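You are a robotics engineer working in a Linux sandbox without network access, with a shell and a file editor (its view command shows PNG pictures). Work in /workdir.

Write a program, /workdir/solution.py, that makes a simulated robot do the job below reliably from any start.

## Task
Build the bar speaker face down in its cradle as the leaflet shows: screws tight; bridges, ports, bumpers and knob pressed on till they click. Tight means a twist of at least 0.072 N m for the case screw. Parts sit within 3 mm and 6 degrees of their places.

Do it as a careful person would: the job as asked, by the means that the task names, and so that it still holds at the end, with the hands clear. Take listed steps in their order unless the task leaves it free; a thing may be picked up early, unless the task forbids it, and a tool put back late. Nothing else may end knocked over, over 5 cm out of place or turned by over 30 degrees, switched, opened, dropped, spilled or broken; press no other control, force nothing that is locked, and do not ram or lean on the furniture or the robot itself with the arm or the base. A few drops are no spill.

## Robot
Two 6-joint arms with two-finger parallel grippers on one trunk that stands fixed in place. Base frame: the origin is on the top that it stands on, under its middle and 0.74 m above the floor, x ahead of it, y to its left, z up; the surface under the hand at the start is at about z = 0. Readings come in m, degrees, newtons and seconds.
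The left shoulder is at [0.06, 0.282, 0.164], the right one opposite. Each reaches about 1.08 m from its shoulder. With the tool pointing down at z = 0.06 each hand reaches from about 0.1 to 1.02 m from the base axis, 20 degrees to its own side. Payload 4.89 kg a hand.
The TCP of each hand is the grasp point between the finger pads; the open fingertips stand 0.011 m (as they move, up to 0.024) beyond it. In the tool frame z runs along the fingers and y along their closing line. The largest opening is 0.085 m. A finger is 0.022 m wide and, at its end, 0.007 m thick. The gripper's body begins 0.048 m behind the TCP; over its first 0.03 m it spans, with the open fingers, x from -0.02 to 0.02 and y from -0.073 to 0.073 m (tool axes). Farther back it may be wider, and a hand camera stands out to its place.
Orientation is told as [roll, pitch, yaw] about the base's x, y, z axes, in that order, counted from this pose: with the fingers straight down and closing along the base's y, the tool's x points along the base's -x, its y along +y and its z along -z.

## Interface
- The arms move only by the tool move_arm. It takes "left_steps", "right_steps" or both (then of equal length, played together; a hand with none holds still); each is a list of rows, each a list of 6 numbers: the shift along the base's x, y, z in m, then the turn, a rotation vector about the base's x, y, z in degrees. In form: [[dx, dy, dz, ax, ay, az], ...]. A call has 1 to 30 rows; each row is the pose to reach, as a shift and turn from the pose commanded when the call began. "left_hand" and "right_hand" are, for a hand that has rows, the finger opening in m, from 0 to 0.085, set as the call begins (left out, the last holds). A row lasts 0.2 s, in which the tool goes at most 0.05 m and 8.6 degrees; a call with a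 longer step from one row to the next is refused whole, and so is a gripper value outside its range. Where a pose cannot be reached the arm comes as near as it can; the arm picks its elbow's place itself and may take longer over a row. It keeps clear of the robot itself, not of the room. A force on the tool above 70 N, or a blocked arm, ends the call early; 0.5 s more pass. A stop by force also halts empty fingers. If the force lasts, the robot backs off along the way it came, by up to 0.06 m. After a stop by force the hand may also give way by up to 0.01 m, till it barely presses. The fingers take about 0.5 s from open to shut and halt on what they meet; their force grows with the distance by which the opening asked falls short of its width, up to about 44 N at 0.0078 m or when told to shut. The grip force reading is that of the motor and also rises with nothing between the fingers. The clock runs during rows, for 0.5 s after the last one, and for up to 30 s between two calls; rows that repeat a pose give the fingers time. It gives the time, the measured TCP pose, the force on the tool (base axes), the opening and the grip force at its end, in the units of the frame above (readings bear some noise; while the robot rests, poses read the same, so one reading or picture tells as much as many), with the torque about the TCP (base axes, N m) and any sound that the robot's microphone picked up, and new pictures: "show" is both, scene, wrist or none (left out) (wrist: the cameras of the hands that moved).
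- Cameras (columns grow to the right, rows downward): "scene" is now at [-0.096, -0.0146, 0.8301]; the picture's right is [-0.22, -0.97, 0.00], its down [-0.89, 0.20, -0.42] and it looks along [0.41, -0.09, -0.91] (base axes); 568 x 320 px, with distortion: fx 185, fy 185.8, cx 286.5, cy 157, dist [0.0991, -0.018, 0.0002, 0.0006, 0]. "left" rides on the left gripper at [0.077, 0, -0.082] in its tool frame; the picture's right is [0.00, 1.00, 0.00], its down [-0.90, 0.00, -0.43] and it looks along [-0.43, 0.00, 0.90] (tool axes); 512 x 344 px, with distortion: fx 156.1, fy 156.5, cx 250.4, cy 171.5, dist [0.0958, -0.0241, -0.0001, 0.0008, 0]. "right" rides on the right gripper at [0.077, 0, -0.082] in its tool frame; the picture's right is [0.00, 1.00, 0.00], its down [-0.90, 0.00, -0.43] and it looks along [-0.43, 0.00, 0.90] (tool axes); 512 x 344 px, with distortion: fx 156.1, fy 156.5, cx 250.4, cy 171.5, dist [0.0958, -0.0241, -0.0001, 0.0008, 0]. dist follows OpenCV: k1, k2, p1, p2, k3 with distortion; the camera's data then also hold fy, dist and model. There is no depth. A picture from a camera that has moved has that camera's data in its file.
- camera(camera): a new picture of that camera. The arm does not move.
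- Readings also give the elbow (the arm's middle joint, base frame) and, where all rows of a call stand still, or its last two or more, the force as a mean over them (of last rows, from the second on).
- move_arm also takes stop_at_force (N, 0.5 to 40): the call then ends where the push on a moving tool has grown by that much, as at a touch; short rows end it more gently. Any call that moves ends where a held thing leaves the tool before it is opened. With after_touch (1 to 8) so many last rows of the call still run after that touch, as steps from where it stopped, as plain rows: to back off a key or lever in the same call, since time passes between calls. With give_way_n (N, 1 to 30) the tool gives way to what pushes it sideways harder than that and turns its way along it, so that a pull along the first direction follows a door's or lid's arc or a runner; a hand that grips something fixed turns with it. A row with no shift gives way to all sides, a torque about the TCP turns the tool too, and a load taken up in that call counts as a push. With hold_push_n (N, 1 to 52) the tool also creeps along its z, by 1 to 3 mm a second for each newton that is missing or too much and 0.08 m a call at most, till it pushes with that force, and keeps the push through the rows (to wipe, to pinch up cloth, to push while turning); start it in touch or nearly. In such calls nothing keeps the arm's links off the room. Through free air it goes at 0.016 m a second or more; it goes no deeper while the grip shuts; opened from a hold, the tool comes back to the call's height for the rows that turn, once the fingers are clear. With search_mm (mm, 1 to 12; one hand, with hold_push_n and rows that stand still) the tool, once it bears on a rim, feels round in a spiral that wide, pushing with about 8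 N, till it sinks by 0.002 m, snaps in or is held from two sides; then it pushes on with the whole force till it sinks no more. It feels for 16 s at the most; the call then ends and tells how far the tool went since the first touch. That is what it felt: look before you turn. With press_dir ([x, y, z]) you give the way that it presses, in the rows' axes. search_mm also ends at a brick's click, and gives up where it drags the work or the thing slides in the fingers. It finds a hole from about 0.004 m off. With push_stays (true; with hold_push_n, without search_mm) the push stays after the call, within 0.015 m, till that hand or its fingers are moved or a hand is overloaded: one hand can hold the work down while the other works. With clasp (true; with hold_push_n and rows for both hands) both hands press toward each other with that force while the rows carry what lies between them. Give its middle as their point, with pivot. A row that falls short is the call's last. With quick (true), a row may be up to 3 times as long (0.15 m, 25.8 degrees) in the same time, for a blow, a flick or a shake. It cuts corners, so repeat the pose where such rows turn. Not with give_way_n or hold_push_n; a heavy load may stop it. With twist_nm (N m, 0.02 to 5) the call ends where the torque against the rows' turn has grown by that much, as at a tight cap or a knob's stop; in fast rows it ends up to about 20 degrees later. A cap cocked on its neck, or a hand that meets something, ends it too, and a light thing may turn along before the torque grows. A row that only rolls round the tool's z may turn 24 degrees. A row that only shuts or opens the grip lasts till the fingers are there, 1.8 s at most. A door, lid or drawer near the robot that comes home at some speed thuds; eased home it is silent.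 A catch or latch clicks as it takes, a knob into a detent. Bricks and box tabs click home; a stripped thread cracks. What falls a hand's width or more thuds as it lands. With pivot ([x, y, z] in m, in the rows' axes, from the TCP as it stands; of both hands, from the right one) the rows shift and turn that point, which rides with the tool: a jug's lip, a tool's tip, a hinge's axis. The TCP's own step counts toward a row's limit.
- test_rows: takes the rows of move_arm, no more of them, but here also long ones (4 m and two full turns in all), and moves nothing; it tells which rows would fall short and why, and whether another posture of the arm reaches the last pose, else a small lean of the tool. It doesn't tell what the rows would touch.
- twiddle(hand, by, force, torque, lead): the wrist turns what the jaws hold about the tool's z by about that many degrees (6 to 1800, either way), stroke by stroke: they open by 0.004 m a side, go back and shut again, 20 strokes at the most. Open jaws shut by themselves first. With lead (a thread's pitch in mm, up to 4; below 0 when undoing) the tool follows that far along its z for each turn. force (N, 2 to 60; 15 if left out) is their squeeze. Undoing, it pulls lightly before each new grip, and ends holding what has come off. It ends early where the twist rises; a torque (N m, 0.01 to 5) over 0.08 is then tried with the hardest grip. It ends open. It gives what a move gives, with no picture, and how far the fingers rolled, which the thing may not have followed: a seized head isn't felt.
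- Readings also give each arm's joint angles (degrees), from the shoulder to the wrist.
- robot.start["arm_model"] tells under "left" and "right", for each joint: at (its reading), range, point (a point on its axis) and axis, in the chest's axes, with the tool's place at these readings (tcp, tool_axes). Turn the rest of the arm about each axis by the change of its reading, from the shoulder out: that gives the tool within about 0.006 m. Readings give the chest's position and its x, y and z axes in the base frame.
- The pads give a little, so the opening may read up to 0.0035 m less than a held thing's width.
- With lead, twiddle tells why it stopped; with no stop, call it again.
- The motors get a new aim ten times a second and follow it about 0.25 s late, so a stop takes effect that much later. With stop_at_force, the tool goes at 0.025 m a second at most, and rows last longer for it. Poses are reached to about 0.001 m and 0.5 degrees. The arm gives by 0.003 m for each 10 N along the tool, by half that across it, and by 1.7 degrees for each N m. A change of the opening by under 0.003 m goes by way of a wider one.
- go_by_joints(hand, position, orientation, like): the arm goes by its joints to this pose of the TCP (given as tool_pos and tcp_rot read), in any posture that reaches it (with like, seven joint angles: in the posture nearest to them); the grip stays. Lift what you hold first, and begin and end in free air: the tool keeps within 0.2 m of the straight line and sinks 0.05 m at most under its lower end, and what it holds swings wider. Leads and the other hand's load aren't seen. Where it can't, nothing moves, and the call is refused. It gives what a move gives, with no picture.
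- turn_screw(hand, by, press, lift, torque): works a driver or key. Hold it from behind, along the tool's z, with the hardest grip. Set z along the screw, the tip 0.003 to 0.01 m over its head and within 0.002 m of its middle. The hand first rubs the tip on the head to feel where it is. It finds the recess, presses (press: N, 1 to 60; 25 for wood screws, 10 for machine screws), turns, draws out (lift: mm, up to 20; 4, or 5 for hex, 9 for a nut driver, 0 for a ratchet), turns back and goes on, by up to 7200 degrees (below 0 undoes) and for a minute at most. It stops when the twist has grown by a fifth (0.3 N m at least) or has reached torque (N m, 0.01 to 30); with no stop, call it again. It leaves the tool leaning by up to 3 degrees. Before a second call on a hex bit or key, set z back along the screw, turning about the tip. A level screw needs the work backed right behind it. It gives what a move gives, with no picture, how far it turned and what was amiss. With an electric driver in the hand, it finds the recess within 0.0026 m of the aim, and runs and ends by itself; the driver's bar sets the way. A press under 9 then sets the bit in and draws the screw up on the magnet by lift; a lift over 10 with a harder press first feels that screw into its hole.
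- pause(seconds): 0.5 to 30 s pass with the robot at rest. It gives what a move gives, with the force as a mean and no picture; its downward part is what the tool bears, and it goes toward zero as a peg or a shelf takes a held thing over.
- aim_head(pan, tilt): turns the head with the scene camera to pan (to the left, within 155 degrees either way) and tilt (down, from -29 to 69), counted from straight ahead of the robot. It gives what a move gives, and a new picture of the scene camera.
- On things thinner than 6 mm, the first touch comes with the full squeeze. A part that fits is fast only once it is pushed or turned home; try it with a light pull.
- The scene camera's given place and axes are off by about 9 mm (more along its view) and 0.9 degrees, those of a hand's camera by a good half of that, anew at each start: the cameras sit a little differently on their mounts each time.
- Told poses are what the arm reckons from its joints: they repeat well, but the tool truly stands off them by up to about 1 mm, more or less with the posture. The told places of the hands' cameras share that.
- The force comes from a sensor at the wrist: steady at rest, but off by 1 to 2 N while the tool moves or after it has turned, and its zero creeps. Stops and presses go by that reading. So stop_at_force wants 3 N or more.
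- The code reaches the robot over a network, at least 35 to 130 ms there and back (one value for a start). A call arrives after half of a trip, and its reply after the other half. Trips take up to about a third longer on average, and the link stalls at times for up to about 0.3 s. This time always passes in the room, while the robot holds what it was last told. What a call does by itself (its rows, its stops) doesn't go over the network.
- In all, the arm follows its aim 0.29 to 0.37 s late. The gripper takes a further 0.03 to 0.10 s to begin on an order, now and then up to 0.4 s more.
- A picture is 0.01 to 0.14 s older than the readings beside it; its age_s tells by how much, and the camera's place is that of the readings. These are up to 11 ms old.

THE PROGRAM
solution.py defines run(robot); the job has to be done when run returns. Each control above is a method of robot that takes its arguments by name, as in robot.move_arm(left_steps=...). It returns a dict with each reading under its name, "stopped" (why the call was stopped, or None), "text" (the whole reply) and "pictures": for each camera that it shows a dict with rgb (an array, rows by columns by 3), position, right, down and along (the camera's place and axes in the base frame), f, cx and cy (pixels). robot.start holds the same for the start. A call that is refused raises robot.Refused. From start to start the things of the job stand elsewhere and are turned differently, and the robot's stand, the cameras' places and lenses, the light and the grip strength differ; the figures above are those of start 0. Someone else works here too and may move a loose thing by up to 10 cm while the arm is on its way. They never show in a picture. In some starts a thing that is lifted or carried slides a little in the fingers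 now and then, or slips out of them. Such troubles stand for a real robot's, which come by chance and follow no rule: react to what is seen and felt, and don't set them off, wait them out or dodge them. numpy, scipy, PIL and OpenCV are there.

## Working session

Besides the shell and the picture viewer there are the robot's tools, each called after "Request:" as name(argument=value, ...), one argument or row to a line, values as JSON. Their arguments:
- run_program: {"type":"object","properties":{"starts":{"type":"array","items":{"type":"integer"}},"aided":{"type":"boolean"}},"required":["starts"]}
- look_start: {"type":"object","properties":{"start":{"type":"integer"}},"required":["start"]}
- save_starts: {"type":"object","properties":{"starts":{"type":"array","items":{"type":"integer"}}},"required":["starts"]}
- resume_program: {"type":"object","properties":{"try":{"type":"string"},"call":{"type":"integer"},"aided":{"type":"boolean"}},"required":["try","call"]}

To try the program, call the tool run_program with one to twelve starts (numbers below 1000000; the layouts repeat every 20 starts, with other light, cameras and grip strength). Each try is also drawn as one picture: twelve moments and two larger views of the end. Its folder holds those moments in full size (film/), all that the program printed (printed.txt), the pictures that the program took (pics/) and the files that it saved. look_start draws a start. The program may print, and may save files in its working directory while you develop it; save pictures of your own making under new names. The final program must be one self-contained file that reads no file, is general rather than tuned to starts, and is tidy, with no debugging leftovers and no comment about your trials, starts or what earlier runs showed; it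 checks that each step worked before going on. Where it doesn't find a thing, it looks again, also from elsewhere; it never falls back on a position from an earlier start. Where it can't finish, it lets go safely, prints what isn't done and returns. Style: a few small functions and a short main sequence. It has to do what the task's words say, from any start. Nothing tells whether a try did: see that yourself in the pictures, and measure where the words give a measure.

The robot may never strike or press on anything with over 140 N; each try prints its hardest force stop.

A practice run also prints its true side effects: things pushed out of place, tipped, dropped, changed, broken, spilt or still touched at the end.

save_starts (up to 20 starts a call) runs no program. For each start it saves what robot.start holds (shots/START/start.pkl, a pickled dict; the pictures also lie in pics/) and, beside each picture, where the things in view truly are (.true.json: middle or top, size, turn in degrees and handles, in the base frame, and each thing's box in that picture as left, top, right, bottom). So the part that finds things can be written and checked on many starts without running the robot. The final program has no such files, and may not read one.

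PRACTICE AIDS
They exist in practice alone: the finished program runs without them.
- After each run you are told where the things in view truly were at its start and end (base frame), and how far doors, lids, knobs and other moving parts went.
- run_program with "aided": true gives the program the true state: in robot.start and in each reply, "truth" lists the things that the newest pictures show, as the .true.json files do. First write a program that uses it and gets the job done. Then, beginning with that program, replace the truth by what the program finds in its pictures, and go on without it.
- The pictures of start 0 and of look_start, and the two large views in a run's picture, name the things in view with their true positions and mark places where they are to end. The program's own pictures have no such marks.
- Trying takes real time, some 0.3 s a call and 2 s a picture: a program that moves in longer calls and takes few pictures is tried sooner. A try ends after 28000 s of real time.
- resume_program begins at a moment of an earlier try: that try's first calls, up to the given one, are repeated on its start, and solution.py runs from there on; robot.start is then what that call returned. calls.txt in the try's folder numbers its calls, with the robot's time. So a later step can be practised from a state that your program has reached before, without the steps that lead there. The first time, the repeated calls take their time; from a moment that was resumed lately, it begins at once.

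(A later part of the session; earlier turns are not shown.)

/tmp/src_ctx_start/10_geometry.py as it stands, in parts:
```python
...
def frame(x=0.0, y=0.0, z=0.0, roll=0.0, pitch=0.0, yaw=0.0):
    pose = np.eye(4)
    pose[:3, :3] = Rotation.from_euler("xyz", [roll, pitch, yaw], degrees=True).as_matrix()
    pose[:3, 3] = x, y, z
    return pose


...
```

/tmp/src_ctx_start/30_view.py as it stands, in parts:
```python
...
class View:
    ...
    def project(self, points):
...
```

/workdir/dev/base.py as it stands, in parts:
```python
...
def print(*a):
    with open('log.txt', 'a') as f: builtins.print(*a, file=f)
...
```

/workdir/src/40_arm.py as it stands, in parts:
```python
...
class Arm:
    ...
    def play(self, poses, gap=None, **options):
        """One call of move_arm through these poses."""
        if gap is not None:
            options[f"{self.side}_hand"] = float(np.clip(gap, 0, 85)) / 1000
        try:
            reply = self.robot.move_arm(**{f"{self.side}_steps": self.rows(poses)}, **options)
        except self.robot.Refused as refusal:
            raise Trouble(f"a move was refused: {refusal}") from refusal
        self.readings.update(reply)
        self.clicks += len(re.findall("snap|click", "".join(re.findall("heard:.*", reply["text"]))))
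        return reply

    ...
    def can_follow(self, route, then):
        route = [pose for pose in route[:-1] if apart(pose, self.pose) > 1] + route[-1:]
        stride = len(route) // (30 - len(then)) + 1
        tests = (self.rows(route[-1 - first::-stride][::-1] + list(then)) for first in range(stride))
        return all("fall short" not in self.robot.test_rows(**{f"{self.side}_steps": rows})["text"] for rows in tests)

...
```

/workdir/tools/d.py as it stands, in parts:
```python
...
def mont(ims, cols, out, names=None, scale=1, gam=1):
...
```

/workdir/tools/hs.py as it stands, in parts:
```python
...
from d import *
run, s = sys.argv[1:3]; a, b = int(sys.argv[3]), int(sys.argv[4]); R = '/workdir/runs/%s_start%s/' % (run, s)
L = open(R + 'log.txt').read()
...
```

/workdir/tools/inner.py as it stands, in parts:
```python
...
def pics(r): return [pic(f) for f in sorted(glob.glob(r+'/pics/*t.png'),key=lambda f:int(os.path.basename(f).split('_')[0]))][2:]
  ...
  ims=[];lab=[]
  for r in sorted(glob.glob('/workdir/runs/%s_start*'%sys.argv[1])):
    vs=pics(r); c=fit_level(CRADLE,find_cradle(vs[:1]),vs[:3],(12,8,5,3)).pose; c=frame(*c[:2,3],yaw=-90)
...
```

```bash
cd /workdir && for r in 020_start13 022_start5 023_start0 024_start0; do echo "## $r"; cat runs/$r/log.txt | sed "s/'//g"; done
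```

```text
## 020_start13
[402 582s] 16 1.5 [0.020:-/8.9/M0.00/z0.7, 0.020:-/9.0/M0.01/z0.8, 0.030:-/9.2/M-0.01/z0.4]
[422 611s] 0 1.5 [0.020:-/9.2/M-0.01/z0.3, 0.030:-/8.7/M0.03/z0.1, 0.040:-/8.9/M0.00/z0.0, 0.050:-/8.8/M0.02/z0.8, 0.060:-/8.9/M-0.01/z0.6]
[430 625s] 0 [(-76.0, 0.066)]
[450 679s] 5 [(-152.0, 0.063)]
[458 693s] 6 [(-94.0, 0.062)]
[459 695s] cam 153.0
[466 702s] 7 [(-104.0, 0.062)]
[474 716s] 8 [(-115.0, 0.062)]
[482 729s] 9 [(-116.0, 0.062)]
[518 777s] 0 1.5 [0.050:STOP/0.3/M-0.02/z0.5, 0.060:STOP/0.2/M-0.02/z0.5, 0.070:STOP/0.3/M-0.01/z0.5, 0.080:STOP/0.4/M0.00/z0.4, 0.090:STOP/0.8/M-0.01/z0.4, 0.100:-/8.9/M0.05/z0.3, 0.110:-/9.1/M0.08/z0.2, 0.120:-/8.9/M0.08/z0.9, 0.140:-/9.1/M0.06/z0.6]
[523 780s] [(-121.0, 0.062)]
[551 818s] 0 5 [0.070:STOP/1.4/M-0.04/z0.7, 0.080:STOP/5.8/M-0.03/z0.6, 0.090:-/15.2/M0.06/z0.4, 0.100:-/15.0/M0.05/z0.3, 0.110:-/15.1/M0.04/z0.2, 0.120:-/14.8/M0.05/z1.2, 0.140:-/15.0/M0.04/z0.2]
[556 822s] [(-123.0, 0.062)]
[576 853s] 4 1.5 [0.050:STOP/3.2/M-0.01/z0.2, 0.060:-/9.0/M0.03/z0.2, 0.070:-/8.8/M0.06/z0.1, 0.080:-/8.8/M0.04/z0.8, 0.090:-/9.1/M0.04/z0.4]
[581 857s] [(-124.0, 0.062)]
## 022_start5
[421 698s] [254.7 130.3  85.8] [(127.0, 0.062)]
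[450 735s] pinch 0 [0.05:STOP/0.4/M-0.05/F1, 0.06:STOP/0.8/M-0.07/F0, 0.07:-/12.1/M0.04/F0, 0.08:-/11.8/M0.04/F0, 0.09:-/11.6/M0.03/F1] [(125.0, 0.062)]
[472 766s] push 25 [0.04:STOP/0.1/M0.00/F2, 0.06:STOP/0.1/M-0.01/F2, 0.08:-/12.2/M0.06/F25, 0.10:-/11.5/M0.04/F24] [(124.0, 0.062)]
[498 797s] push 50 [0.06:STOP/0.4/M0.02/F3, 0.08:STOP/0.3/M0.00/F3, 0.10:STOP/0.3/M0.00/F3, 0.12:STOP/0.6/M0.00/F3, 0.14:STOP/2.1/M0.00/F3] [(123.0, 0.062)]
## 023_start0
[536 864s] push 50 0.020:STOP/0.4 [-124.0]
[545 874s] push 50 0.030:STOP/1.0 [-125.0]
[554 887s] push 50 0.050:-/11.8 [-140.0]
[564 904s] pinch 0.035:-/83.5 [134.0]
[574 926s] pinch 0.035:-/83.6 [50.0]
[584 945s] pinch 0.035:STOP/80.7 [-26.0]
[594 963s] pinch 0.030:-/37.6 [-64.0]
[604 979s] pinch 0.040:-/37.3 [-102.0]
[614 992s] pinch 0.050:STOP/8.3 [-110.0]
[624 1007s] pinch 0.060:STOP/15.0 [-125.0]
[634 1019s] pinch 0.070:STOP/5.7 [-125.0]
[644 1031s] pinch 0.080:STOP/8.6 [-126.0]
[654 1044s] pinch 0.090:STOP/10.0 [-127.0]
[664 1057s] pinch 0.100:STOP/12.1 [-128.0]
[674 1070s] pinch 0.120:STOP/15.8 [-130.0]
[674 1070s] undo
[684 1081s] pinch 0.050:STOP/-0.5 [-128.0]
[694 1098s] pinch 0.070:-/-70.0 [-58.0]
[703 1110s] push 50 0.030:STOP/5.3 [-63.0]
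[712 1127s] push 50 0.050:STOP/39.1 [-102.0]
[721 1141s] push 50 0.070:STOP/15.2 [-117.0]
[730 1153s] push 50 0.080:STOP/4.3 [-122.0]
[739 1164s] push 50 0.100:STOP/1.8 [-124.0]
[748 1184s] push 50 0.120:-/59.6 [-130.0]
[757 1206s] push 50 0.140:-/59.5 [-136.0]
[766 1227s] push 50 0.160:-/59.8 [-140.0]
[776 1239s] pinch 0.060:STOP/0.3 [-140.0]
[786 1249s] pinch 0.080:STOP/0.7 [-139.0]
[796 1262s] pinch 0.100:STOP/10.2 [-149.0]
[806 1279s] pinch 0.120:-/37.3 [-150.0]
[816 1291s] pinch 0.140:STOP/4.1 [-151.0]
## 024_start0
[537 870s] pinch 0.300:-/80.5 [160.0]
[547 888s] pinch 0.300:-/81.0 [78.0]
[557 906s] pinch 0.300:-/81.1 [-4.0]
[579 924s] steps 0.01 5:-9:0.00:0,3 10:-14:0.02:1,3 15:-18:0.01:0,2 20:-24:0.02:-1,5 25:-29:0.01:-1,5 30:-33:0.01:-0,4 [-33.0] [-33.0]
[613 948s] steps 0.0 4:-37:0.01:-0,3 8:-41:0.00:0,5 12:-45:0.00:-0,5 16:-49:0.00:-0,5 20:-52:0.02:-0,5 24:-56:0.01:-0,4 28:-60:0.03:-0,5 32:-64:0.00:-0,4 36:-68:0.01:-1,4 40:-72:0.02:-0,4 44:-76:0.01:-1,4 48:-80:0.02:-1,4 [-80.0] [-80.0]
[651 975s] steps 0.01 3:-83:0.03:0,3 6:-86:0.02:-0,3 9:-89:0.02:-4,3 12:-92:0.03:-3,3 15:-95:0.03:-0,2 18:-97:0.03:-0,2 21:-101:0.04:0,2 24:-104:0.05:0,2 27:-106:0.05:0,2 30:-110:0.03:-0,2 33:-112:0.05:0,2 36:-115:0.05:-0,2 39:-118:0.05:0,1 42:-121:0.05:-1,4 [-121.0] [-121.0]
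[681 997s] steps 0.0 3:-123:0.01:-3,3 6:-123:0.06:-2,3 9:-126:0.05:-3,3 12:-128:0.09:-3,3 15:-130:0.07:0,3 18:-131:0.09:-2,2 21:-133:0.11:0,2 24:-135:0.10:0,2 27:-135:0.10:1,2 30:-136:0.10:-3,4 [-136.0] [-136.0]
[690 1015s] push 50 0.300:-/59.2 0.12 [-140.0]
[699 1033s] push 50 0.300:-/59.6 0.12 [-142.0]
[708 1051s] push 50 0.300:-/59.6 0.12 [-143.0]
[738 1074s] steps 0.01 3:-145:0.09:1,3 6:-145:0.11:-1,3 9:-146:0.09:-3,5 12:-146:0.09:-0,5 15:-146:0.07:-2,4 18:-146:0.05:-0,5 21:-146:0.05:-3,4 24:-146:0.06:-0,4 27:-146:0.09:-1,7 30:-146:0.13:-1,7 [-146.0] [-146.0]
[747 1089s] push 50 0.300:-/179.7 0.14 [-148.0]
[756 1107s] push 50 0.300:-/179.6 0.14 [-149.0]
[765 1125s] push 50 0.300:-/179.5 0.17 [-150.0]
[795 1150s] steps 0.01 3:-151:0.13:-1,3 6:-151:0.13:0,3 9:-151:0.11:-1,2 12:-152:0.08:-0,2 15:-152:0.09:-1,2 18:-152:0.07:-3,2 21:-152:0.05:0,2 24:-152:0.04:0,2 27:-152:0.05:0,2 30:-152:0.07:0,4 [-152.0] [-152.0]
[845 1185s] steps 0.01 -3:-151:-0.06:1,3 -6:-151:-0.06:1,2 -9:-150:-0.08:1,2 -12:-150:-0.08:1,3 -15:-149:-0.08:1,3 -18:-149:-0.07:1,3 -21:-149:-0.04:-0,0 -24:-148:-0.07:-1,1 -27:-148:-0.06:-1,1 -30:-148:-0.05:-0,1 -33:-147:-0.06:-0,1 -36:-147:-0.07:-0,1 -39:-146:-0.07:-0,1 -42:-146:-0.07:1,1 -45:-146:-0.06:0,1 -48:-145:-0.05:-0,2 -51:-145:-0.05:0,2 -54:-145:-0.03:0,2 -57:-145:-0.02:0,2 -60:-144:-0.01:1,2 [-144.0] [-144.0]
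```

```bash
cd /workdir/tools && cat > picks.py <<'E'
"""picks.py run : the last close-up before each grip, and where the program looked around"""
from inner import *
rows=[];N=int(sys.argv[2]) if len(sys.argv)>2 else 15
A=[];B=[];LA=[];LB=[]
for r in sorted(glob.glob('/workdir/runs/%s_start*'%sys.argv[1])):
    calls=[l.split()[3] for l in open(r+'/calls.txt')]; s=''.join({'camera':'c','move_arm':'m','test_rows':'t'}.get(c,'?') for c in calls)
    vs=pics(r); cs=[i for i,c in enumerate(s) if c=='c']; assert len(cs)==len(vs),(len(cs),len(vs))
    first=None; ims=[];lab=[];ev=[]
    for k,(i,v) in enumerate(zip(cs,vs)):
        pick=s[i-2:i+3]=='cmcmm' or re.search('cm{5,8}cmm$',s[:i+3]) is not None
        pick=pick and k>30
        if pick:
            first=first or k
            down=v.hand@frame(z=-18); p=down[:3,3]-(0,0,45)
            u=v.project(p).round().astype(int); R=50
            im=np.pad(v.rgb,((R,R),(R,R),(0,0)))[u[1]:u[1]+2*R,u[0]:u[0]+2*R][::-1,::-1]
            ims.append(cv2.resize(im,(88,88),interpolation=cv2.INTER_AREA)); lab.append('%s'%(len(ims) if len(ims)>1 else r[-3:])); ev.append('P%d'%len(ims))
        elif first: ev.append('.' if s[i+1:i+3]=='mc' or re.match('cm{5,8}cmm',s[i:]) else 'h' if s[i+1:i+4]=='mmm' else 'L')
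    print(r[-3:],re.sub(r'L{3,}',lambda m:'[%dL]'%len(m.group()),''.join(ev).replace('.P',' ')))
    z=[np.zeros((88,88,3))]*40
    A+=(ims+z)[:N]; LA+=(lab+['']*40)[:N]; B+=(ims+z)[N:2*N]; LB+=(lab+['']*40)[N:2*N]
mont(A,N,'a',LA,gam=0.8); mont(B,N,'b',LB,gam=0.8)
E
python picks.py 045
```

```text
240 P1 2[11L] 3 4 5 6 7 8 9 10 11h 12h 13h 14h 15h 16h 17h 18h 19h
241 P1[4L] 2[3L] 3 4 5 6 7 8 9 10 11h 12h 13h[16L] 14h 15h 16h 17h 18h 19h 20h
242 P1 2 3[16L] 4 5 6 7 8 9 10 11 12 13 14h 15h 16h 17h 18h 19 20h 21 22h 23 24h 25 26h
243 P1 2 3[16L] 4[7L] 5 6 7 8 9 10 11 12 13h 14h 15h 16h 17h 18h 19 20h 21h 22h
244 P1 2 3 4 5[8L] 6 7 8 9 10 11 12 13h 14h 15h 16h 17h 18h 19 20h 21 22h 23h
245 P1[4L] 2[4L] 3 4 5 6 7 8[19L] 9 10 11 12h 13h 14h 15h 16h 17 18h 19 20h 21 22h 23h
246 P1 2 3 4 5 6 7 8 9 10[9L] 11 12 13 14[4L] 15 16h 17h 18h 19h 20h 21h 22[6L] 23[8L] 24[8L] 25h 26h 27h
247 P1 2 3 4 5 6 7 8 9 10 11 12 13h 14h 15h 16h 17h 18 19h 20h 21h 22h
248 P1 2 3 4 5 6 7 8 9 10 11 12 13 14 15 16 17 18h 19h 20h 21h 22h 23h 24h 25 26h 27 28h
249 P1 2 3 4 5 6[8L] 7 8 9 10[5L] 11 12 13 14 15h 16h 17h 18h 19h 20 21h 22h 23 24h 25h
```

View /workdir/v/a.png

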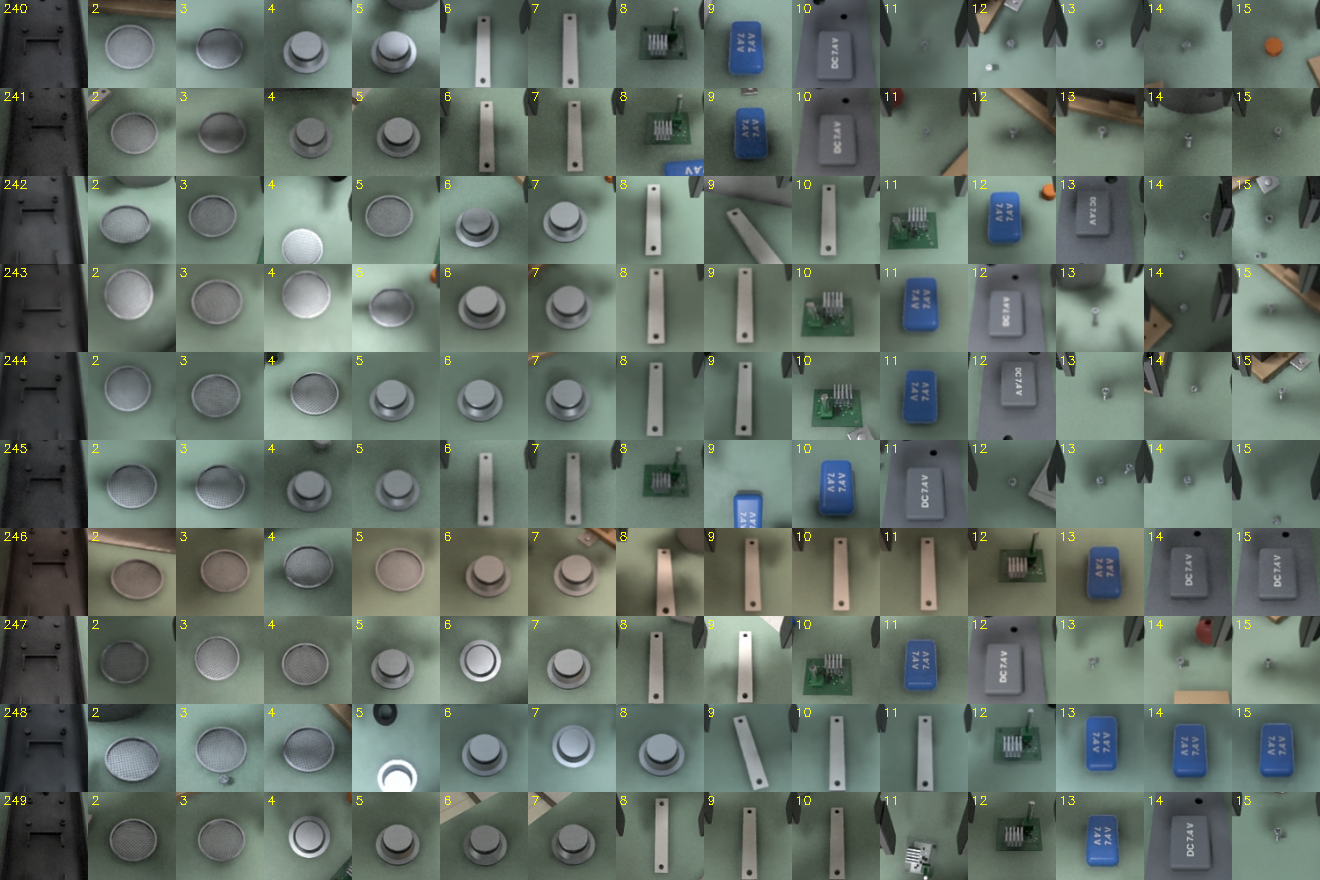

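View /workdir/v/b.png

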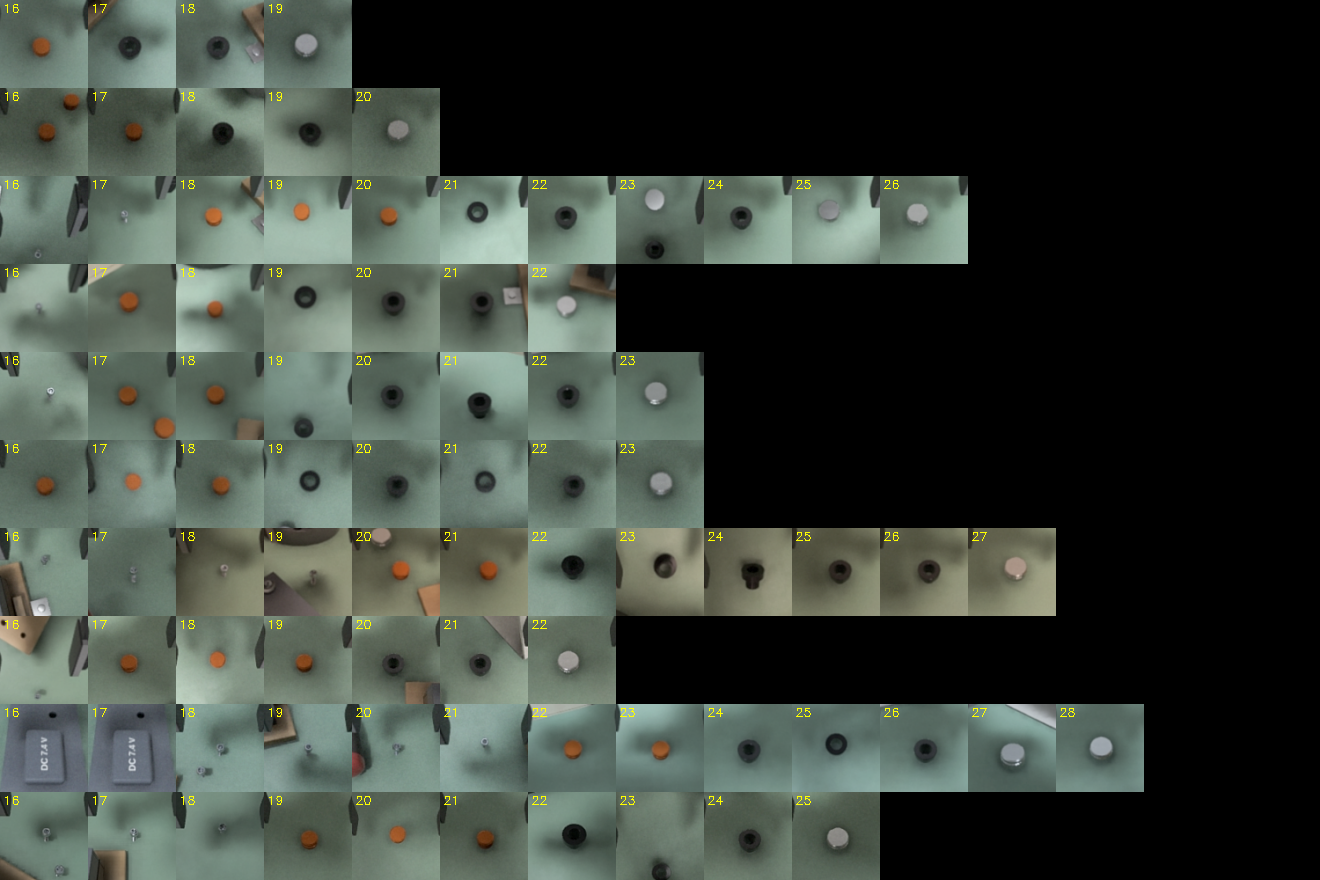

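```bash
cd /workdir && md5sum solution.py dev/final_v1.py runs/045_start240/solution.py runs/045_start249/solution.py && cd tools && cat > seq.py <<'E'
"""seq.py run start... : each grip with its place, and the calls that follow it"""
from inner import *
for st in sys.argv[2:]:
    r='/workdir/runs/%s_start%s'%(sys.argv[1],st)
    L=[l.split() for l in open(r+'/calls.txt')]
    s=''.join({'camera':'c','move_arm':'m','test_rows':'t'}.get(l[3],'?') for l in L)
    vs=pics(r); cs=[i for i,c in enumerate(s) if c=='c']; n=0; out=[]
    for k,(i,v) in enumerate(zip(cs,vs)):
        if k>30 and (s[i-2:i+3]=='cmcmm' or re.search('cm{5,8}cmm$',s[:i+3])):
            n+=1; j=cs[k+1] if k+1<len(cs) else len(s)
            out.append('%d@%.0fs(%.0f,%.0f) %s'%(n,float(L[i][1]),*v.hand[:2,3],re.sub('m+',lambda m:str(len(m.group())),re.sub('t+','t',s[i+1:j]))))
    print(st,' | '.join(out)); print('   film',[f.split('_')[-1][:-4] for f in sorted(glob.glob(r+'/film/*.png'))])
E
python seq.py 045 241 244 245 246 248 249
```

```text
e3fe1f82e7b61e7de4cb110edd1c022c  solution.py
e3fe1f82e7b61e7de4cb110edd1c022c  dev/final_v1.py
e3fe1f82e7b61e7de4cb110edd1c022c  runs/045_start240/solution.py
e3fe1f82e7b61e7de4cb110edd1c022c  runs/045_start249/solution.py
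241 1@186s(448,-62) 4t10t2 | 2@250s(150,170) 4t10t2 | 3@319s(131,285) 4t10t3t1 | 4@363s(658,249) 4t10t2 | 5@398s(348,444) 4t10t2 | 6@432s(219,197) 4t10t1 | 7@463s(474,178) 4t10t1 | 8@495s(358,221) 4t10t2 | 9@528s(299,198) 4t11t3t1 | 10@573s(365,-370) 4t10t1 | 11@605s(318,-483) 4t1 | 12@756s(188,-124) 4t1 | 13@941s(199,-180) 4t1 | 14@1179s(11,-296) 4t1 | 15@1273s(405,227) 4t1 | 16@1428s(335,340) 4t1 | 17@1460s(385,311) 4t1 | 18@1494s(137,32) 4t1 | 19@1541s(231,324) 4t1 | 20@1592s(537,264) 4t1
   film ['0s', '54s', '94s', '159s', '251s', '389s', '533s', '736s', '913s', '1130s', '1325s', '1633s']
244 1@157s(422,18) 4t10t2 | 2@191s(222,581) 4t5t2 | 3@225s(424,230) 4t10t3t1 | 4@278s(157,231) 4t10t3t1 | 5@320s(553,565) 4t2t1 | 6@386s(554,563) 4t10t2 | 7@418s(149,63) 4t10t2 | 8@449s(497,323) 4t10t2 | 9@484s(380,514) 4t11t3t1 | 10@533s(293,325) 4t10t3t1 | 11@576s(468,427) 4t10t3t1 | 12@621s(464,-244) 4t10t1 | 13@655s(252,-237) 4t1 | 14@810s(231,-405) 4t1 | 15@969s(230,-152) 4t1 | 16@1098s(28,-116) 4t2 | 17@1254s(411,335) 4t1 | 18@1283s(378,290) 4t1 | 19@1315s(151,252) 4t5t2 | 20@1343s(425,229) 4t1 | 21@1374s(290,534) 4t5t2 | 22@1397s(424,229) 4t1 | 23@1428s(578,433) 4t1
   film ['0s', '55s', '96s', '161s', '229s', '359s', '500s', '728s', '854s', '1056s', '1236s', '1461s']
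245 1@151s(438,-36) 4t12t2 | 2@240s(237,242) 4t10t2 | 3@302s(133,240) 4t10t3t1 | 4@341s(385,338) 4t10t2 | 5@372s(574,343) 4t10t2 | 6@402s(514,260) 4t10t1 | 7@431s(391,227) 4t10t1 | 8@462s(547,467) 4t11t2 | 9@574s(153,46) 4t5t2 | 10@605s(424,-180) 4t10t2 | 11@635s(468,-305) 4t10t2 | 12@674s(505,-232) 4t2 | 13@822s(131,-201) 4t1 | 14@993s(161,-224) 4t1 | 15@1124s(115,-245) 4t1 | 16@1323s(485,411) 4t1 | 17@1352s(224,356) 4t5t2 | 18@1378s(398,226) 4t1 | 19@1409s(310,426) 4t5t2 | 20@1429s(398,226) 4t1 | 21@1458s(240,414) 4t5t2 | 22@1482s(398,227) 4t1 | 23@1511s(467,331) 4t1
   film ['0s', '53s', '94s', '155s', '253s', '354s', '547s', '717s', '882s', '1091s', '1277s', '1543s']
246 1@141s(418,-138) 4t10t2 | 2@173s(547,128) 4t5t2 | 3@206s(329,230) 4t10t3t1 | 4@250s(72,-101) 4t5t3t1 | 5@296s(378,-228) 4t10t2 | 6@327s(418,198) 4t10t2 | 7@358s(212,129) 4t10t2 | 8@389s(112,32) 4t5t2 | 9@412s(377,205) 4t10t1 | 10@443s(586,215) 4t2t1 | 11@514s(587,212) 4t11t1 | 12@551s(409,390) 4t10t2 | 13@584s(519,333) 4t10t3t1 | 14@626s(337,-432) 4t2t1 | 15@655s(339,-425) 4t10t1 | 16@688s(293,-350) 4t1 | 17@871s(273,-576) 4t1 | 18@1075s(106,-227) 4t1 | 19@1230s(150,-302) 4t1 | 20@1373s(333,72) 4t1 | 21@1402s(381,300) 4t1 | 22@1448s(100,242) 4t2t1 | 23@1534s(48,246) 4t5t2 | 24@1597s(390,228) 4t5t2 | 25@1659s(378,228) 4t1 | 26@1687s(299,150) 4t1 | 27@1721s(384,82) 4t1
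   film ['0s', '52s', '106s', '165s', '261s', '403s', '630s', '832s', '1026s', '1200s', '1480s', '1754s']
248 1@159s(441,132) 4t10t3t1 | 2@204s(172,337) 4t5t2 | 3@238s(424,-84) 4t10t2 | 4@279s(175,73) 4t10t3t1 | 5@321s(231,506) 4t5t2 | 6@347s(424,229) 4t10t2 | 7@380s(276,409) 4t5t2 | 8@402s(424,230) 4t10t2 | 9@434s(516,385) 4t5t2 | 10@456s(424,230) 4t10t1 | 11@487s(536,588) 4t10t1 | 12@519s(428,538) 4t10t2 | 13@553s(192,618) 4t5t2 | 14@576s(425,230) 4t5t5t2 | 15@616s(424,229) 4t12t3t1 | 16@669s(364,-192) 4t5t5t1 | 17@707s(365,-192) 4t10t1 | 18@739s(392,-105) 4t1 | 19@879s(361,-92) 4t1 | 20@1072s(329,-369) 4t1 | 21@1220s(158,-252) 4t1 | 22@1402s(323,663) 4t1 | 23@1434s(289,586) 4t1 | 24@1468s(508,480) 4t1 | 25@1499s(253,522) 4t5t2 | 26@1521s(426,229) 4t1 | 27@1551s(620,411) 4t5t2 | 28@1577s(425,229) 4t1
   film ['0s', '57s', '98s', '163s', '255s', '400s', '554s', '764s', '945s', '1167s', '1369s', '1608s']
249 1@160s(436,110) 4t10t2 | 2@203s(349,326) 4t10t2 | 3@246s(146,55) 4t10t2 | 4@280s(199,537) 4t5t2 | 5@306s(424,226) 4t10t2 | 6@339s(381,607) 4t2t1 | 7@391s(384,605) 4t10t3 | 8@429s(586,351) 4t6t2 | 9@455s(424,226) 4t10t1 | 10@486s(324,397) 4t10t1 | 11@561s(246,451) 4t5t2 | 12@587s(410,232) 4t10t2 | 13@619s(100,143) 4t12t3t1 | 14@666s(360,-230) 4t10t1 | 15@700s(465,-150) 4t1 | 16@851s(399,-98) 4t1 | 17@1023s(370,-129) 4t1 | 18@1165s(85,-191) 4t1 | 19@1327s(445,370) 4t1 | 20@1358s(274,528) 4t5t2 | 21@1381s(422,226) 4t1 | 22@1426s(117,256) 4t1 | 23@1471s(227,327) 4t5t2 | 24@1498s(424,226) 4t1 | 25@1528s(412,438) 4t1
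   film ['0s', '56s', '99s', '164s', '257s', '358s', '557s', '726s', '898s', '1108s', '1296s', '1562s']
```

```bash
cd /workdir/tools && cat > ends.py <<'E'
from d import *
ims=[];lab=[]
for r in sorted(glob.glob('/workdir/runs/%s_start*'%sys.argv[1])):
    im=cv2.imread(sorted(glob.glob(r+'/film/*.png'))[-1])[...,::-1]; h,w=im.shape[:2]
    ims.append(cv2.resize(im[int(.08*h):int(.9*h),int(.2*w):int(.92*w)],(420,270),interpolation=cv2.INTER_AREA)); lab.append(r[-3:])
mont(ims,3,'ends',lab)
E
python ends.py 045
```

```text
(no output)
```

View /workdir/v/ends.png

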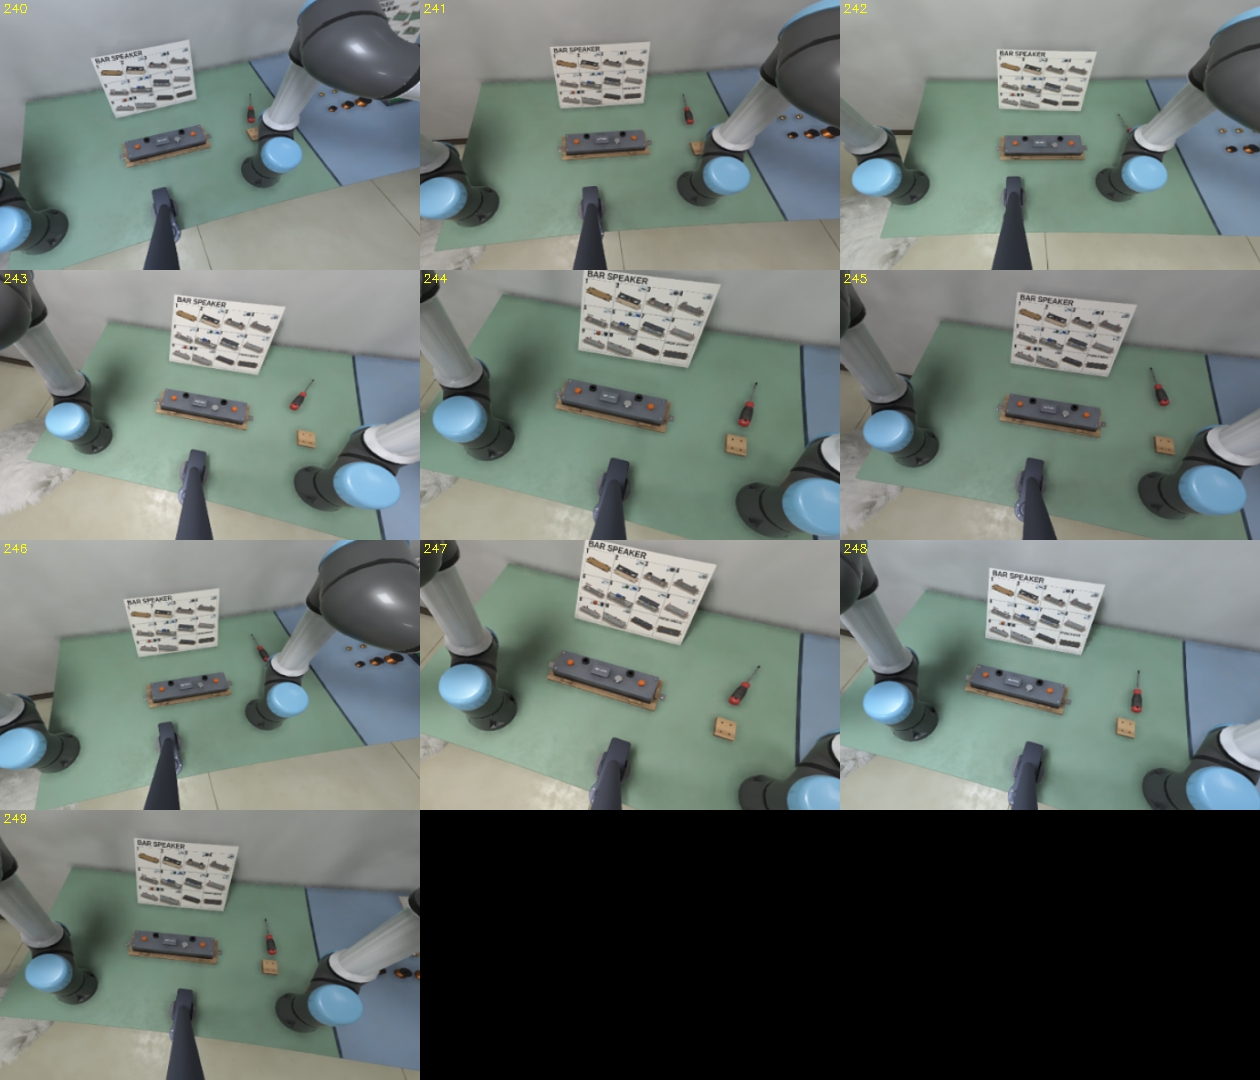

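```bash
cd /workdir/tools && python seq.py 045 240 242 243 247 | grep -v film | sed -E 's/@[0-9]+s\([-0-9,]+\)//g' | cut -c1-520; sed -n '/^7[0-9][0-9] /p;/^6[6-9][0-9] /p' ../runs/045_start241/calls.txt | awk '$2>1178 && $2<1275 {printf "%s", substr($4,1,1)} END {print ""}'; cat > t32.py <<'E'
import glob,re,numpy as np
rows=[]
for f in sorted(glob.glob('/workdir/runs/04[12]_start*/calls.log')):
    prev=None; cur=[]
    for l in open(f):
        m=re.search(r'\]\|\[([-\d.]+),([-\d.]+),([-\d.]+)\]\|F\[([-\d.]+),([-\d.]+),([-\d.]+)\].*?M\[[-\d.]+,[-\d.]+,([-\d.]+)\]',l)
        if not m: continue
        yaw=float(m.group(3))
        if 'bear_and_turn' in l and 'twist_nm' in l:
            cur.append(((prev-yaw+90)%360-90,'torque' in l,float(m.group(7)),np.hypot(float(m.group(4)),float(m.group(5)))))
        elif cur and 'bear_and_turn' not in l: rows.append(cur); cur=[]
        prev=yaw
print(len(rows),'screws')
print('only stops:',[[round(a) for a,*_ in c] for c in rows if all(s for _,s,*_ in c)])
full=np.array([(m,F) for c in rows for a,s,m,F in c if not s]); print('full turns',len(full),'moment mean %.3f sd %.3f min %.2f'%(full[:,0].mean(),full[:,0].std(),full[:,0].min()),'side force mean %.1f'%full[:,1].mean(),'corr %.2f'%np.corrcoef(full.T)[0,1], 'fit',np.polyfit(full[:,1],full[:,0],1))
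E
python t32.py
```

```text
240 1 4t10t2 | 2 4t10t2 | 3 4t10t3t1 | 4 4t10t2 | 5 4t10t3t1 | 6 4t10t3t1 | 7 4t10t1 | 8 4t11t2 | 9 4t10t3t1 | 10 4t10t1 | 11 4t1 | 12 4t1 | 13 4t1 | 14 4t1 | 15 4t1 | 16 4t1 | 17 4t1 | 18 4t1 | 19 4t1
242 1 4t10t2 | 2 4t5t2 | 3 4t10t2 | 4 4t5t2 | 5 4t10t3t1 | 6 4t10t3t1 | 7 4t10t2 | 8 4t10t1 | 9 4t5t2 | 10 4t10t1 | 11 4t10t2 | 12 4t10t3t1 | 13 4t10t1 | 14 4t2 | 15 4t1 | 16 4t1 | 17 4t1 | 18 4t1 | 19 4t5t2 | 20 4t1 | 21 4t5t2 | 22 4t1 | 23 4t5t2 | 24 4t1 | 25 4t5t2 | 26 4t1
243 1 4t11t2 | 2 4t5t2 | 3 4t10t2 | 4 5t2 | 5 4t10t3t1 | 6 4t10t2 | 7 4t10t2 | 8 4t10t1 | 9 4t10t1 | 10 4t10t2 | 11 4t10t3t1 | 12 4t10t2 | 13 4t1 | 14 4t1 | 15 4t1 | 16 4t1 | 17 4t1 | 18 4t1 | 19 4t5t2 | 20 4t1 | 21 4t1 | 22 4t1
247 1 4t10t3t1 | 2 4t10t3t1 | 3 4t5t2 | 4 4t10t2 | 5 4t10t2 | 6 4t5t2 | 7 4t10t2 | 8 4t10t2 | 9 4t11t1 | 10 4t10t2 | 11 4t10t3t1 | 12 4t10t1 | 13 4t1 | 14 4t1 | 15 4t1 | 16 4t1 | 17 4t1 | 18 4t5t2 | 19 4t1 | 20 4t1 | 21 4t1 | 22 4t1
mmmmmmmmmmmmmmmmmmmmmmmmmmmmmmmmmmmmtmmmmmtmmcmcm
66 screws
only stops: [[100, 103], [94, 95], [31, 21], [71, 34], [69, 18], [72, 14], [92, 6], [63, 61], [105, 85], [55, 91], [67, 67], [106, 109], [35, 59], [41, 47], [101, 113], [52, 44], [86, 19], [14, 15], [7, 26]]
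full turns 80 moment mean 0.096 sd 0.034 min 0.02 side force mean 6.8 corr 0.07 fit [0.00084244 0.09015528]
```

Request:
run_program(
  starts=[250,251,252,253,254],
)

```text
start 250: the program ran to its end; ended at 1520 s after 861 calls; force stops 0; side effects: none; picture: runs/047_start250/film.png
truly, at the start (base frame, m): front housing middle [0.418, 0.013, 0.022], turned -92.0 degrees; steel mesh disc middle [0.211, 0.286, 0.003], turned -96.0 degrees; bar driver middle [0.571, 0.361, 0.012], turned -122.0 degrees; steel mesh disc middle [0.226, 0.528, 0.003], turned -68.0 degrees; bar driver middle [0.131, 0.078, 0.012], turned 51.0 degrees; blue cell pack middle [0.443, 0.227, 0.01], turned -9.0 degrees; sound board middle [0.526, 0.513, 0.024], turned -113.0 degrees; rear shell middle [0.413, -0.285, 0.019], turned 3.0 degrees; driver bridge middle [0.471, 0.351, 0.004], turned -87.0 degrees; driver bridge middle [0.425, 0.318, 0.004], turned -96.0 degrees; bass port middle [0.323, 0.472, 0.011], turned -74.0 degrees; rubber bumper middle [0.06, 0.314, 0.006], turned -147.0 degrees; bass port middle [0.338, 0.255, 0.011], turned 85.0 degrees; rubber bumper middle [0.279, 0.308, 0.006], turned -150.0 degrees; ribbed knob middle [0.367, 0.352, 0.008], turned 36.0 degrees; leaflet middle [0.617, 0.026, 0.133], turned -90.0 degrees
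truly, at the end (base frame, m): front housing middle [0.29, 0.02, 0.034], turned -90.0 degrees; sound board middle [0.29, -0.019, 0.045], turned -90.0 degrees; rear shell middle [0.29, 0.019, 0.055], turned -90.0 degrees; case screw middle [0.325, 0.18, 0.052], turned 27.0 degrees; case screw middle [0.254, -0.14, 0.052], turned 25.0 degrees; bass port middle [0.315, -0.059, 0.055], turned -114.0 degrees; rubber bumper middle [0.29, -0.103, 0.064], turned -12.0 degrees; bass port middle [0.316, 0.097, 0.055], turned 96.0 degrees; rubber bumper middle [0.291, 0.141, 0.064], turned -172.0 degrees; ribbed knob middle [0.279, -0.029, 0.067], turned -26.0 degrees; medium coil middle [0.28, -0.875, 0.011], turned -90.0 degrees; large coil middle [0.28, -0.95, 0.014], turned -90.0 degrees
A screw is down and withstands 0.13 N m.
A screw is down and withstands 0.18 N m.
A screw is down and withstands 0.18 N m.
A screw is down and withstands 0.18 N m.
The speaker is built.

start 251: the program ran to its end; ended at 1523 s after 844 calls; force stops 0; side effects: none; picture: runs/047_start251/film.png
truly, at the start (base frame, m): front housing middle [0.448, 0.007, 0.022], turned -91.0 degrees; steel mesh disc middle [0.519, 0.447, 0.003], turned 163.0 degrees; bar driver middle [0.109, 0.189, 0.012], turned 22.0 degrees; steel mesh disc middle [0.46, 0.28, 0.003], turned 101.0 degrees; bar driver middle [0.248, 0.416, 0.012], turned -89.0 degrees; blue cell pack middle [0.34, 0.389, 0.01], turned 73.0 degrees; sound board middle [0.371, 0.294, 0.024], turned 66.0 degrees; rear shell middle [0.318, -0.284, 0.019], turned 1.0 degrees; driver bridge middle [0.109, 0.311, 0.004], turned -151.0 degrees; driver bridge middle [0.552, 0.294, 0.004], turned 116.0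 degrees; case screw middle [0.414, -0.192, 0.01], turned -134.0 degrees; case screw middle [0.296, -0.174, 0.014], turned 106.0 degrees; case screw middle [0.253, -0.2, 0.01], turned 12.0 degrees; bass port middle [0.212, 0.263, 0.011], turned -116.0 degrees; rubber bumper middle [0.277, 0.268, 0.006], turned -78.0 degrees; bass port middle [0.439, 0.42, 0.011], turned -86.0 degrees
truly, at the end (base frame, m): front housing middle [0.29, 0.02, 0.034], turned -90.0 degrees; sound board middle [0.291, -0.018, 0.045], turned -89.0 degrees; rear shell middle [0.291, 0.021, 0.055], turned -90.0 degrees; case screw middle [0.256, -0.14, 0.052], turned -132.0 degrees; case screw middle [0.324, 0.181, 0.052], turned 143.0 degrees; bass port middle [0.316, -0.057, 0.055], turned 174.0 degrees; rubber bumper middle [0.292, -0.101, 0.064], turned -116.0 degrees; bass port middle [0.315, 0.099, 0.055], turned -111.0 degrees; rubber bumper middle [0.29, 0.143, 0.064], turned -105.0 degrees; ribbed knob middle [0.279, -0.028, 0.067], turned -12.0 degrees; medium coil middle [0.28, -0.875, 0.011], turned -90.0 degrees; large coil middle [0.28, -0.95, 0.014], turned -90.0 degrees
A screw is down and withstands 0.13 N m.
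A screw is down and withstands 0.13 N m.
A screw is down and withstands 0.11 N m.
A screw is down and withstands 0.13 N m.
The speaker is built.

start 252: the program ran to its end; ended at 1483 s after 840 calls; force stops 0; side effects: none; picture: runs/047_start252/film.png
truly, at the start (base frame, m): front housing middle [0.42, 0.124, 0.022], turned -92.0 degrees; steel mesh disc middle [0.184, 0.355, 0.003], turned 33.0 degrees; bar driver middle [0.667, 0.501, 0.012], turned -57.0 degrees; steel mesh disc middle [0.059, 0.185, 0.003], turned 13.0 degrees; bar driver middle [0.267, 0.444, 0.012], turned -6.0 degrees; blue cell pack middle [0.189, 0.583, 0.01], turned -40.0 degrees; sound board middle [0.302, 0.598, 0.024], turned 107.0 degrees; rear shell middle [0.403, -0.165, 0.019], turned 1.0 degrees; driver bridge middle [0.463, 0.452, 0.004], turned -138.0 degrees; driver bridge middle [0.596, 0.4, 0.004], turned 113.0 degrees; case screw middle [0.171, -0.374, 0.01], turned -144.0 degrees; case screw middle [0.153, -0.1, 0.01], turned 160.0 degrees; case screw middle [0.199, -0.237, 0.01], turned 179.0 degrees; bass port middle [0.382, 0.34, 0.011], turned 102.0 degrees; rubber bumper middle [0.5, 0.367, 0.006], turned 155.0 degrees; bass port middle [0.35, 0.533, 0.011], turned 71.0 degrees
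truly, at the end (base frame, m): front housing middle [0.29, 0.119, 0.034], turned -90.0 degrees; sound board middle [0.29, 0.081, 0.045], turned -90.0 degrees; rear shell middle [0.29, 0.119, 0.055], turned -90.0 degrees; case screw middle [0.325, 0.28, 0.052], turned 134.0 degrees; case screw middle [0.255, -0.041, 0.052], turned -90.0 degrees; bass port middle [0.315, 0.197, 0.055], turned 85.0 degrees; rubber bumper middle [0.29, 0.241, 0.064], turned -136.0 degrees; bass port middle [0.315, 0.041, 0.055], turned 27.0 degrees; rubber bumper middle [0.29, -0.003, 0.064], turned 141.0 degrees; ribbed knob middle [0.278, 0.071, 0.067], turned 8.0 degrees; large coil middle [0.28, -0.85, 0.014], turned -90.0 degrees; medium coil middle [0.28, -0.775, 0.011], turned -90.0 degrees
A screw is down and withstands 0.18 N m.
A screw is down and withstands 0.18 N m.
A screw is down and withstands 0.18 N m.
A screw is down and withstands 0.12 N m.
The speaker is built.

start 253: the program ran to its end; ended at 1583 s after 891 calls; force stops 0; side effects: none; picture: runs/047_start253/film.png
truly, at the start (base frame, m): front housing middle [0.44, -0.03, 0.022], turned -90.0 degrees; steel mesh disc middle [0.378, 0.229, 0.003], turned 87.0 degrees; bar driver middle [0.273, 0.226, 0.012], turned -125.0 degrees; bar driver middle [0.128, 0.276, 0.012], turned -100.0 degrees; blue cell pack middle [0.41, 0.446, 0.01], turned -28.0 degrees; sound board middle [0.387, 0.343, 0.024], turned 158.0 degrees; rear shell middle [0.439, -0.326, 0.019], turned 4.0 degrees; driver bridge middle [0.456, 0.247, 0.004], turned -97.0 degrees; driver bridge middle [0.635, 0.357, 0.004], turned -155.0 degrees; case screw middle [0.39, -0.247, 0.01], turned 47.0 degrees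; bass port middle [0.065, 0.087, 0.011], turned -43.0 degrees; rubber bumper middle [0.576, 0.229, 0.006], turned -107.0 degrees; bass port middle [0.253, 0.371, 0.011], turned 173.0 degrees; rubber bumper middle [0.543, 0.297, 0.006], turned 124.0 degrees; ribbed knob middle [0.65, 0.245, 0.008], turned 180.0 degrees; leaflet middle [0.629, -0.03, 0.133], turned -90.0 degrees
truly, at the end (base frame, m): front housing middle [0.29, -0.031, 0.034], turned -90.0 degrees; sound board middle [0.291, -0.07, 0.045], turned -90.0 degrees; rear shell middle [0.291, -0.032, 0.055], turned -90.0 degrees; case screw middle [0.254, -0.191, 0.052], turned -126.0 degrees; case screw middle [0.326, 0.129, 0.052], turned -29.0 degrees; bass port middle [0.315, -0.11, 0.055], turned 77.0 degrees; rubber bumper middle [0.292, 0.09, 0.064], turned -58.0 degrees; bass port middle [0.316, 0.046, 0.055], turned -155.0 degrees; rubber bumper middle [0.289, -0.154, 0.064], turned 75.0 degrees; ribbed knob middle [0.279, -0.079, 0.067], turned -149.0 degrees; medium coil middle [0.28, -0.925, 0.011], turned -90.0 degrees; large coil middle [0.28, -1.0, 0.014], turned -90.0 degrees
A screw is down and withstands 0.18 N m.
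A screw is down and withstands 0.18 N m.
A screw is down and withstands 0.18 N m.
A screw is down and withstands 0.18 N m.
The speaker is built.

start 254: the program ran to its end; ended at 1494 s after 913 calls; force stops 0; side effects: none; picture: runs/047_start254/film.png
truly, at the start (base frame, m): front housing middle [0.422, 0.15, 0.022], turned -89.0 degrees; steel mesh disc middle [0.122, 0.597, 0.003], turned -164.0 degrees; bar driver middle [0.191, 0.484, 0.012], turned -36.0 degrees; steel mesh disc middle [0.151, 0.171, 0.003], turned 31.0 degrees; bar driver middle [0.25, 0.396, 0.012], turned 2.0 degrees; blue cell pack middle [0.274, 0.521, 0.01], turned -100.0 degrees; sound board middle [0.395, 0.569, 0.024], turned -176.0 degrees; rear shell middle [0.399, -0.193, 0.019], turned 0.0 degrees; driver bridge middle [0.344, 0.382, 0.004], turned 23.0 degrees; driver bridge middle [0.561, 0.399, 0.004], turned 28.0 degrees; case screw middle [0.364, -0.385, 0.01], turned 166.0 degrees; bass port middle [0.157, 0.322, 0.011], turned 1.0 degrees; rubber bumper middle [0.51, 0.623, 0.006], turned 38.0 degrees; bass port middle [0.441, 0.463, 0.011], turned -72.0 degrees; rubber bumper middle [0.454, 0.408, 0.006], turned 51.0 degrees; ribbed knob middle [0.339, 0.668, 0.008], turned 29.0 degrees
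truly, at the end (base frame, m): front housing middle [0.29, 0.12, 0.034], turned -90.0 degrees; sound board middle [0.291, 0.083, 0.045], turned -90.0 degrees; rear shell middle [0.29, 0.121, 0.055], turned -90.0 degrees; case screw middle [0.324, 0.281, 0.052], turned 157.0 degrees; case screw middle [0.255, -0.04, 0.052], turned 163.0 degrees; bass port middle [0.315, 0.199, 0.055], turned 162.0 degrees; rubber bumper middle [0.291, -0.001, 0.064], turned -45.0 degrees; bass port middle [0.316, 0.043, 0.055], turned -98.0 degrees; rubber bumper middle [0.29, 0.243, 0.064], turned 29.0 degrees; ribbed knob middle [0.279, 0.073, 0.067], turned -84.0 degrees; large coil middle [0.28, -0.85, 0.014], turned -90.0 degrees; medium coil middle [0.28, -0.775, 0.011], turned -90.0 degrees
A screw is down and withstands 0.18 N m.
A screw is down and withstands 0.11 N m.
A screw is down and withstands 0.18 N m.
A screw is down and withstands 0.11 N m.
The speaker is built.
```

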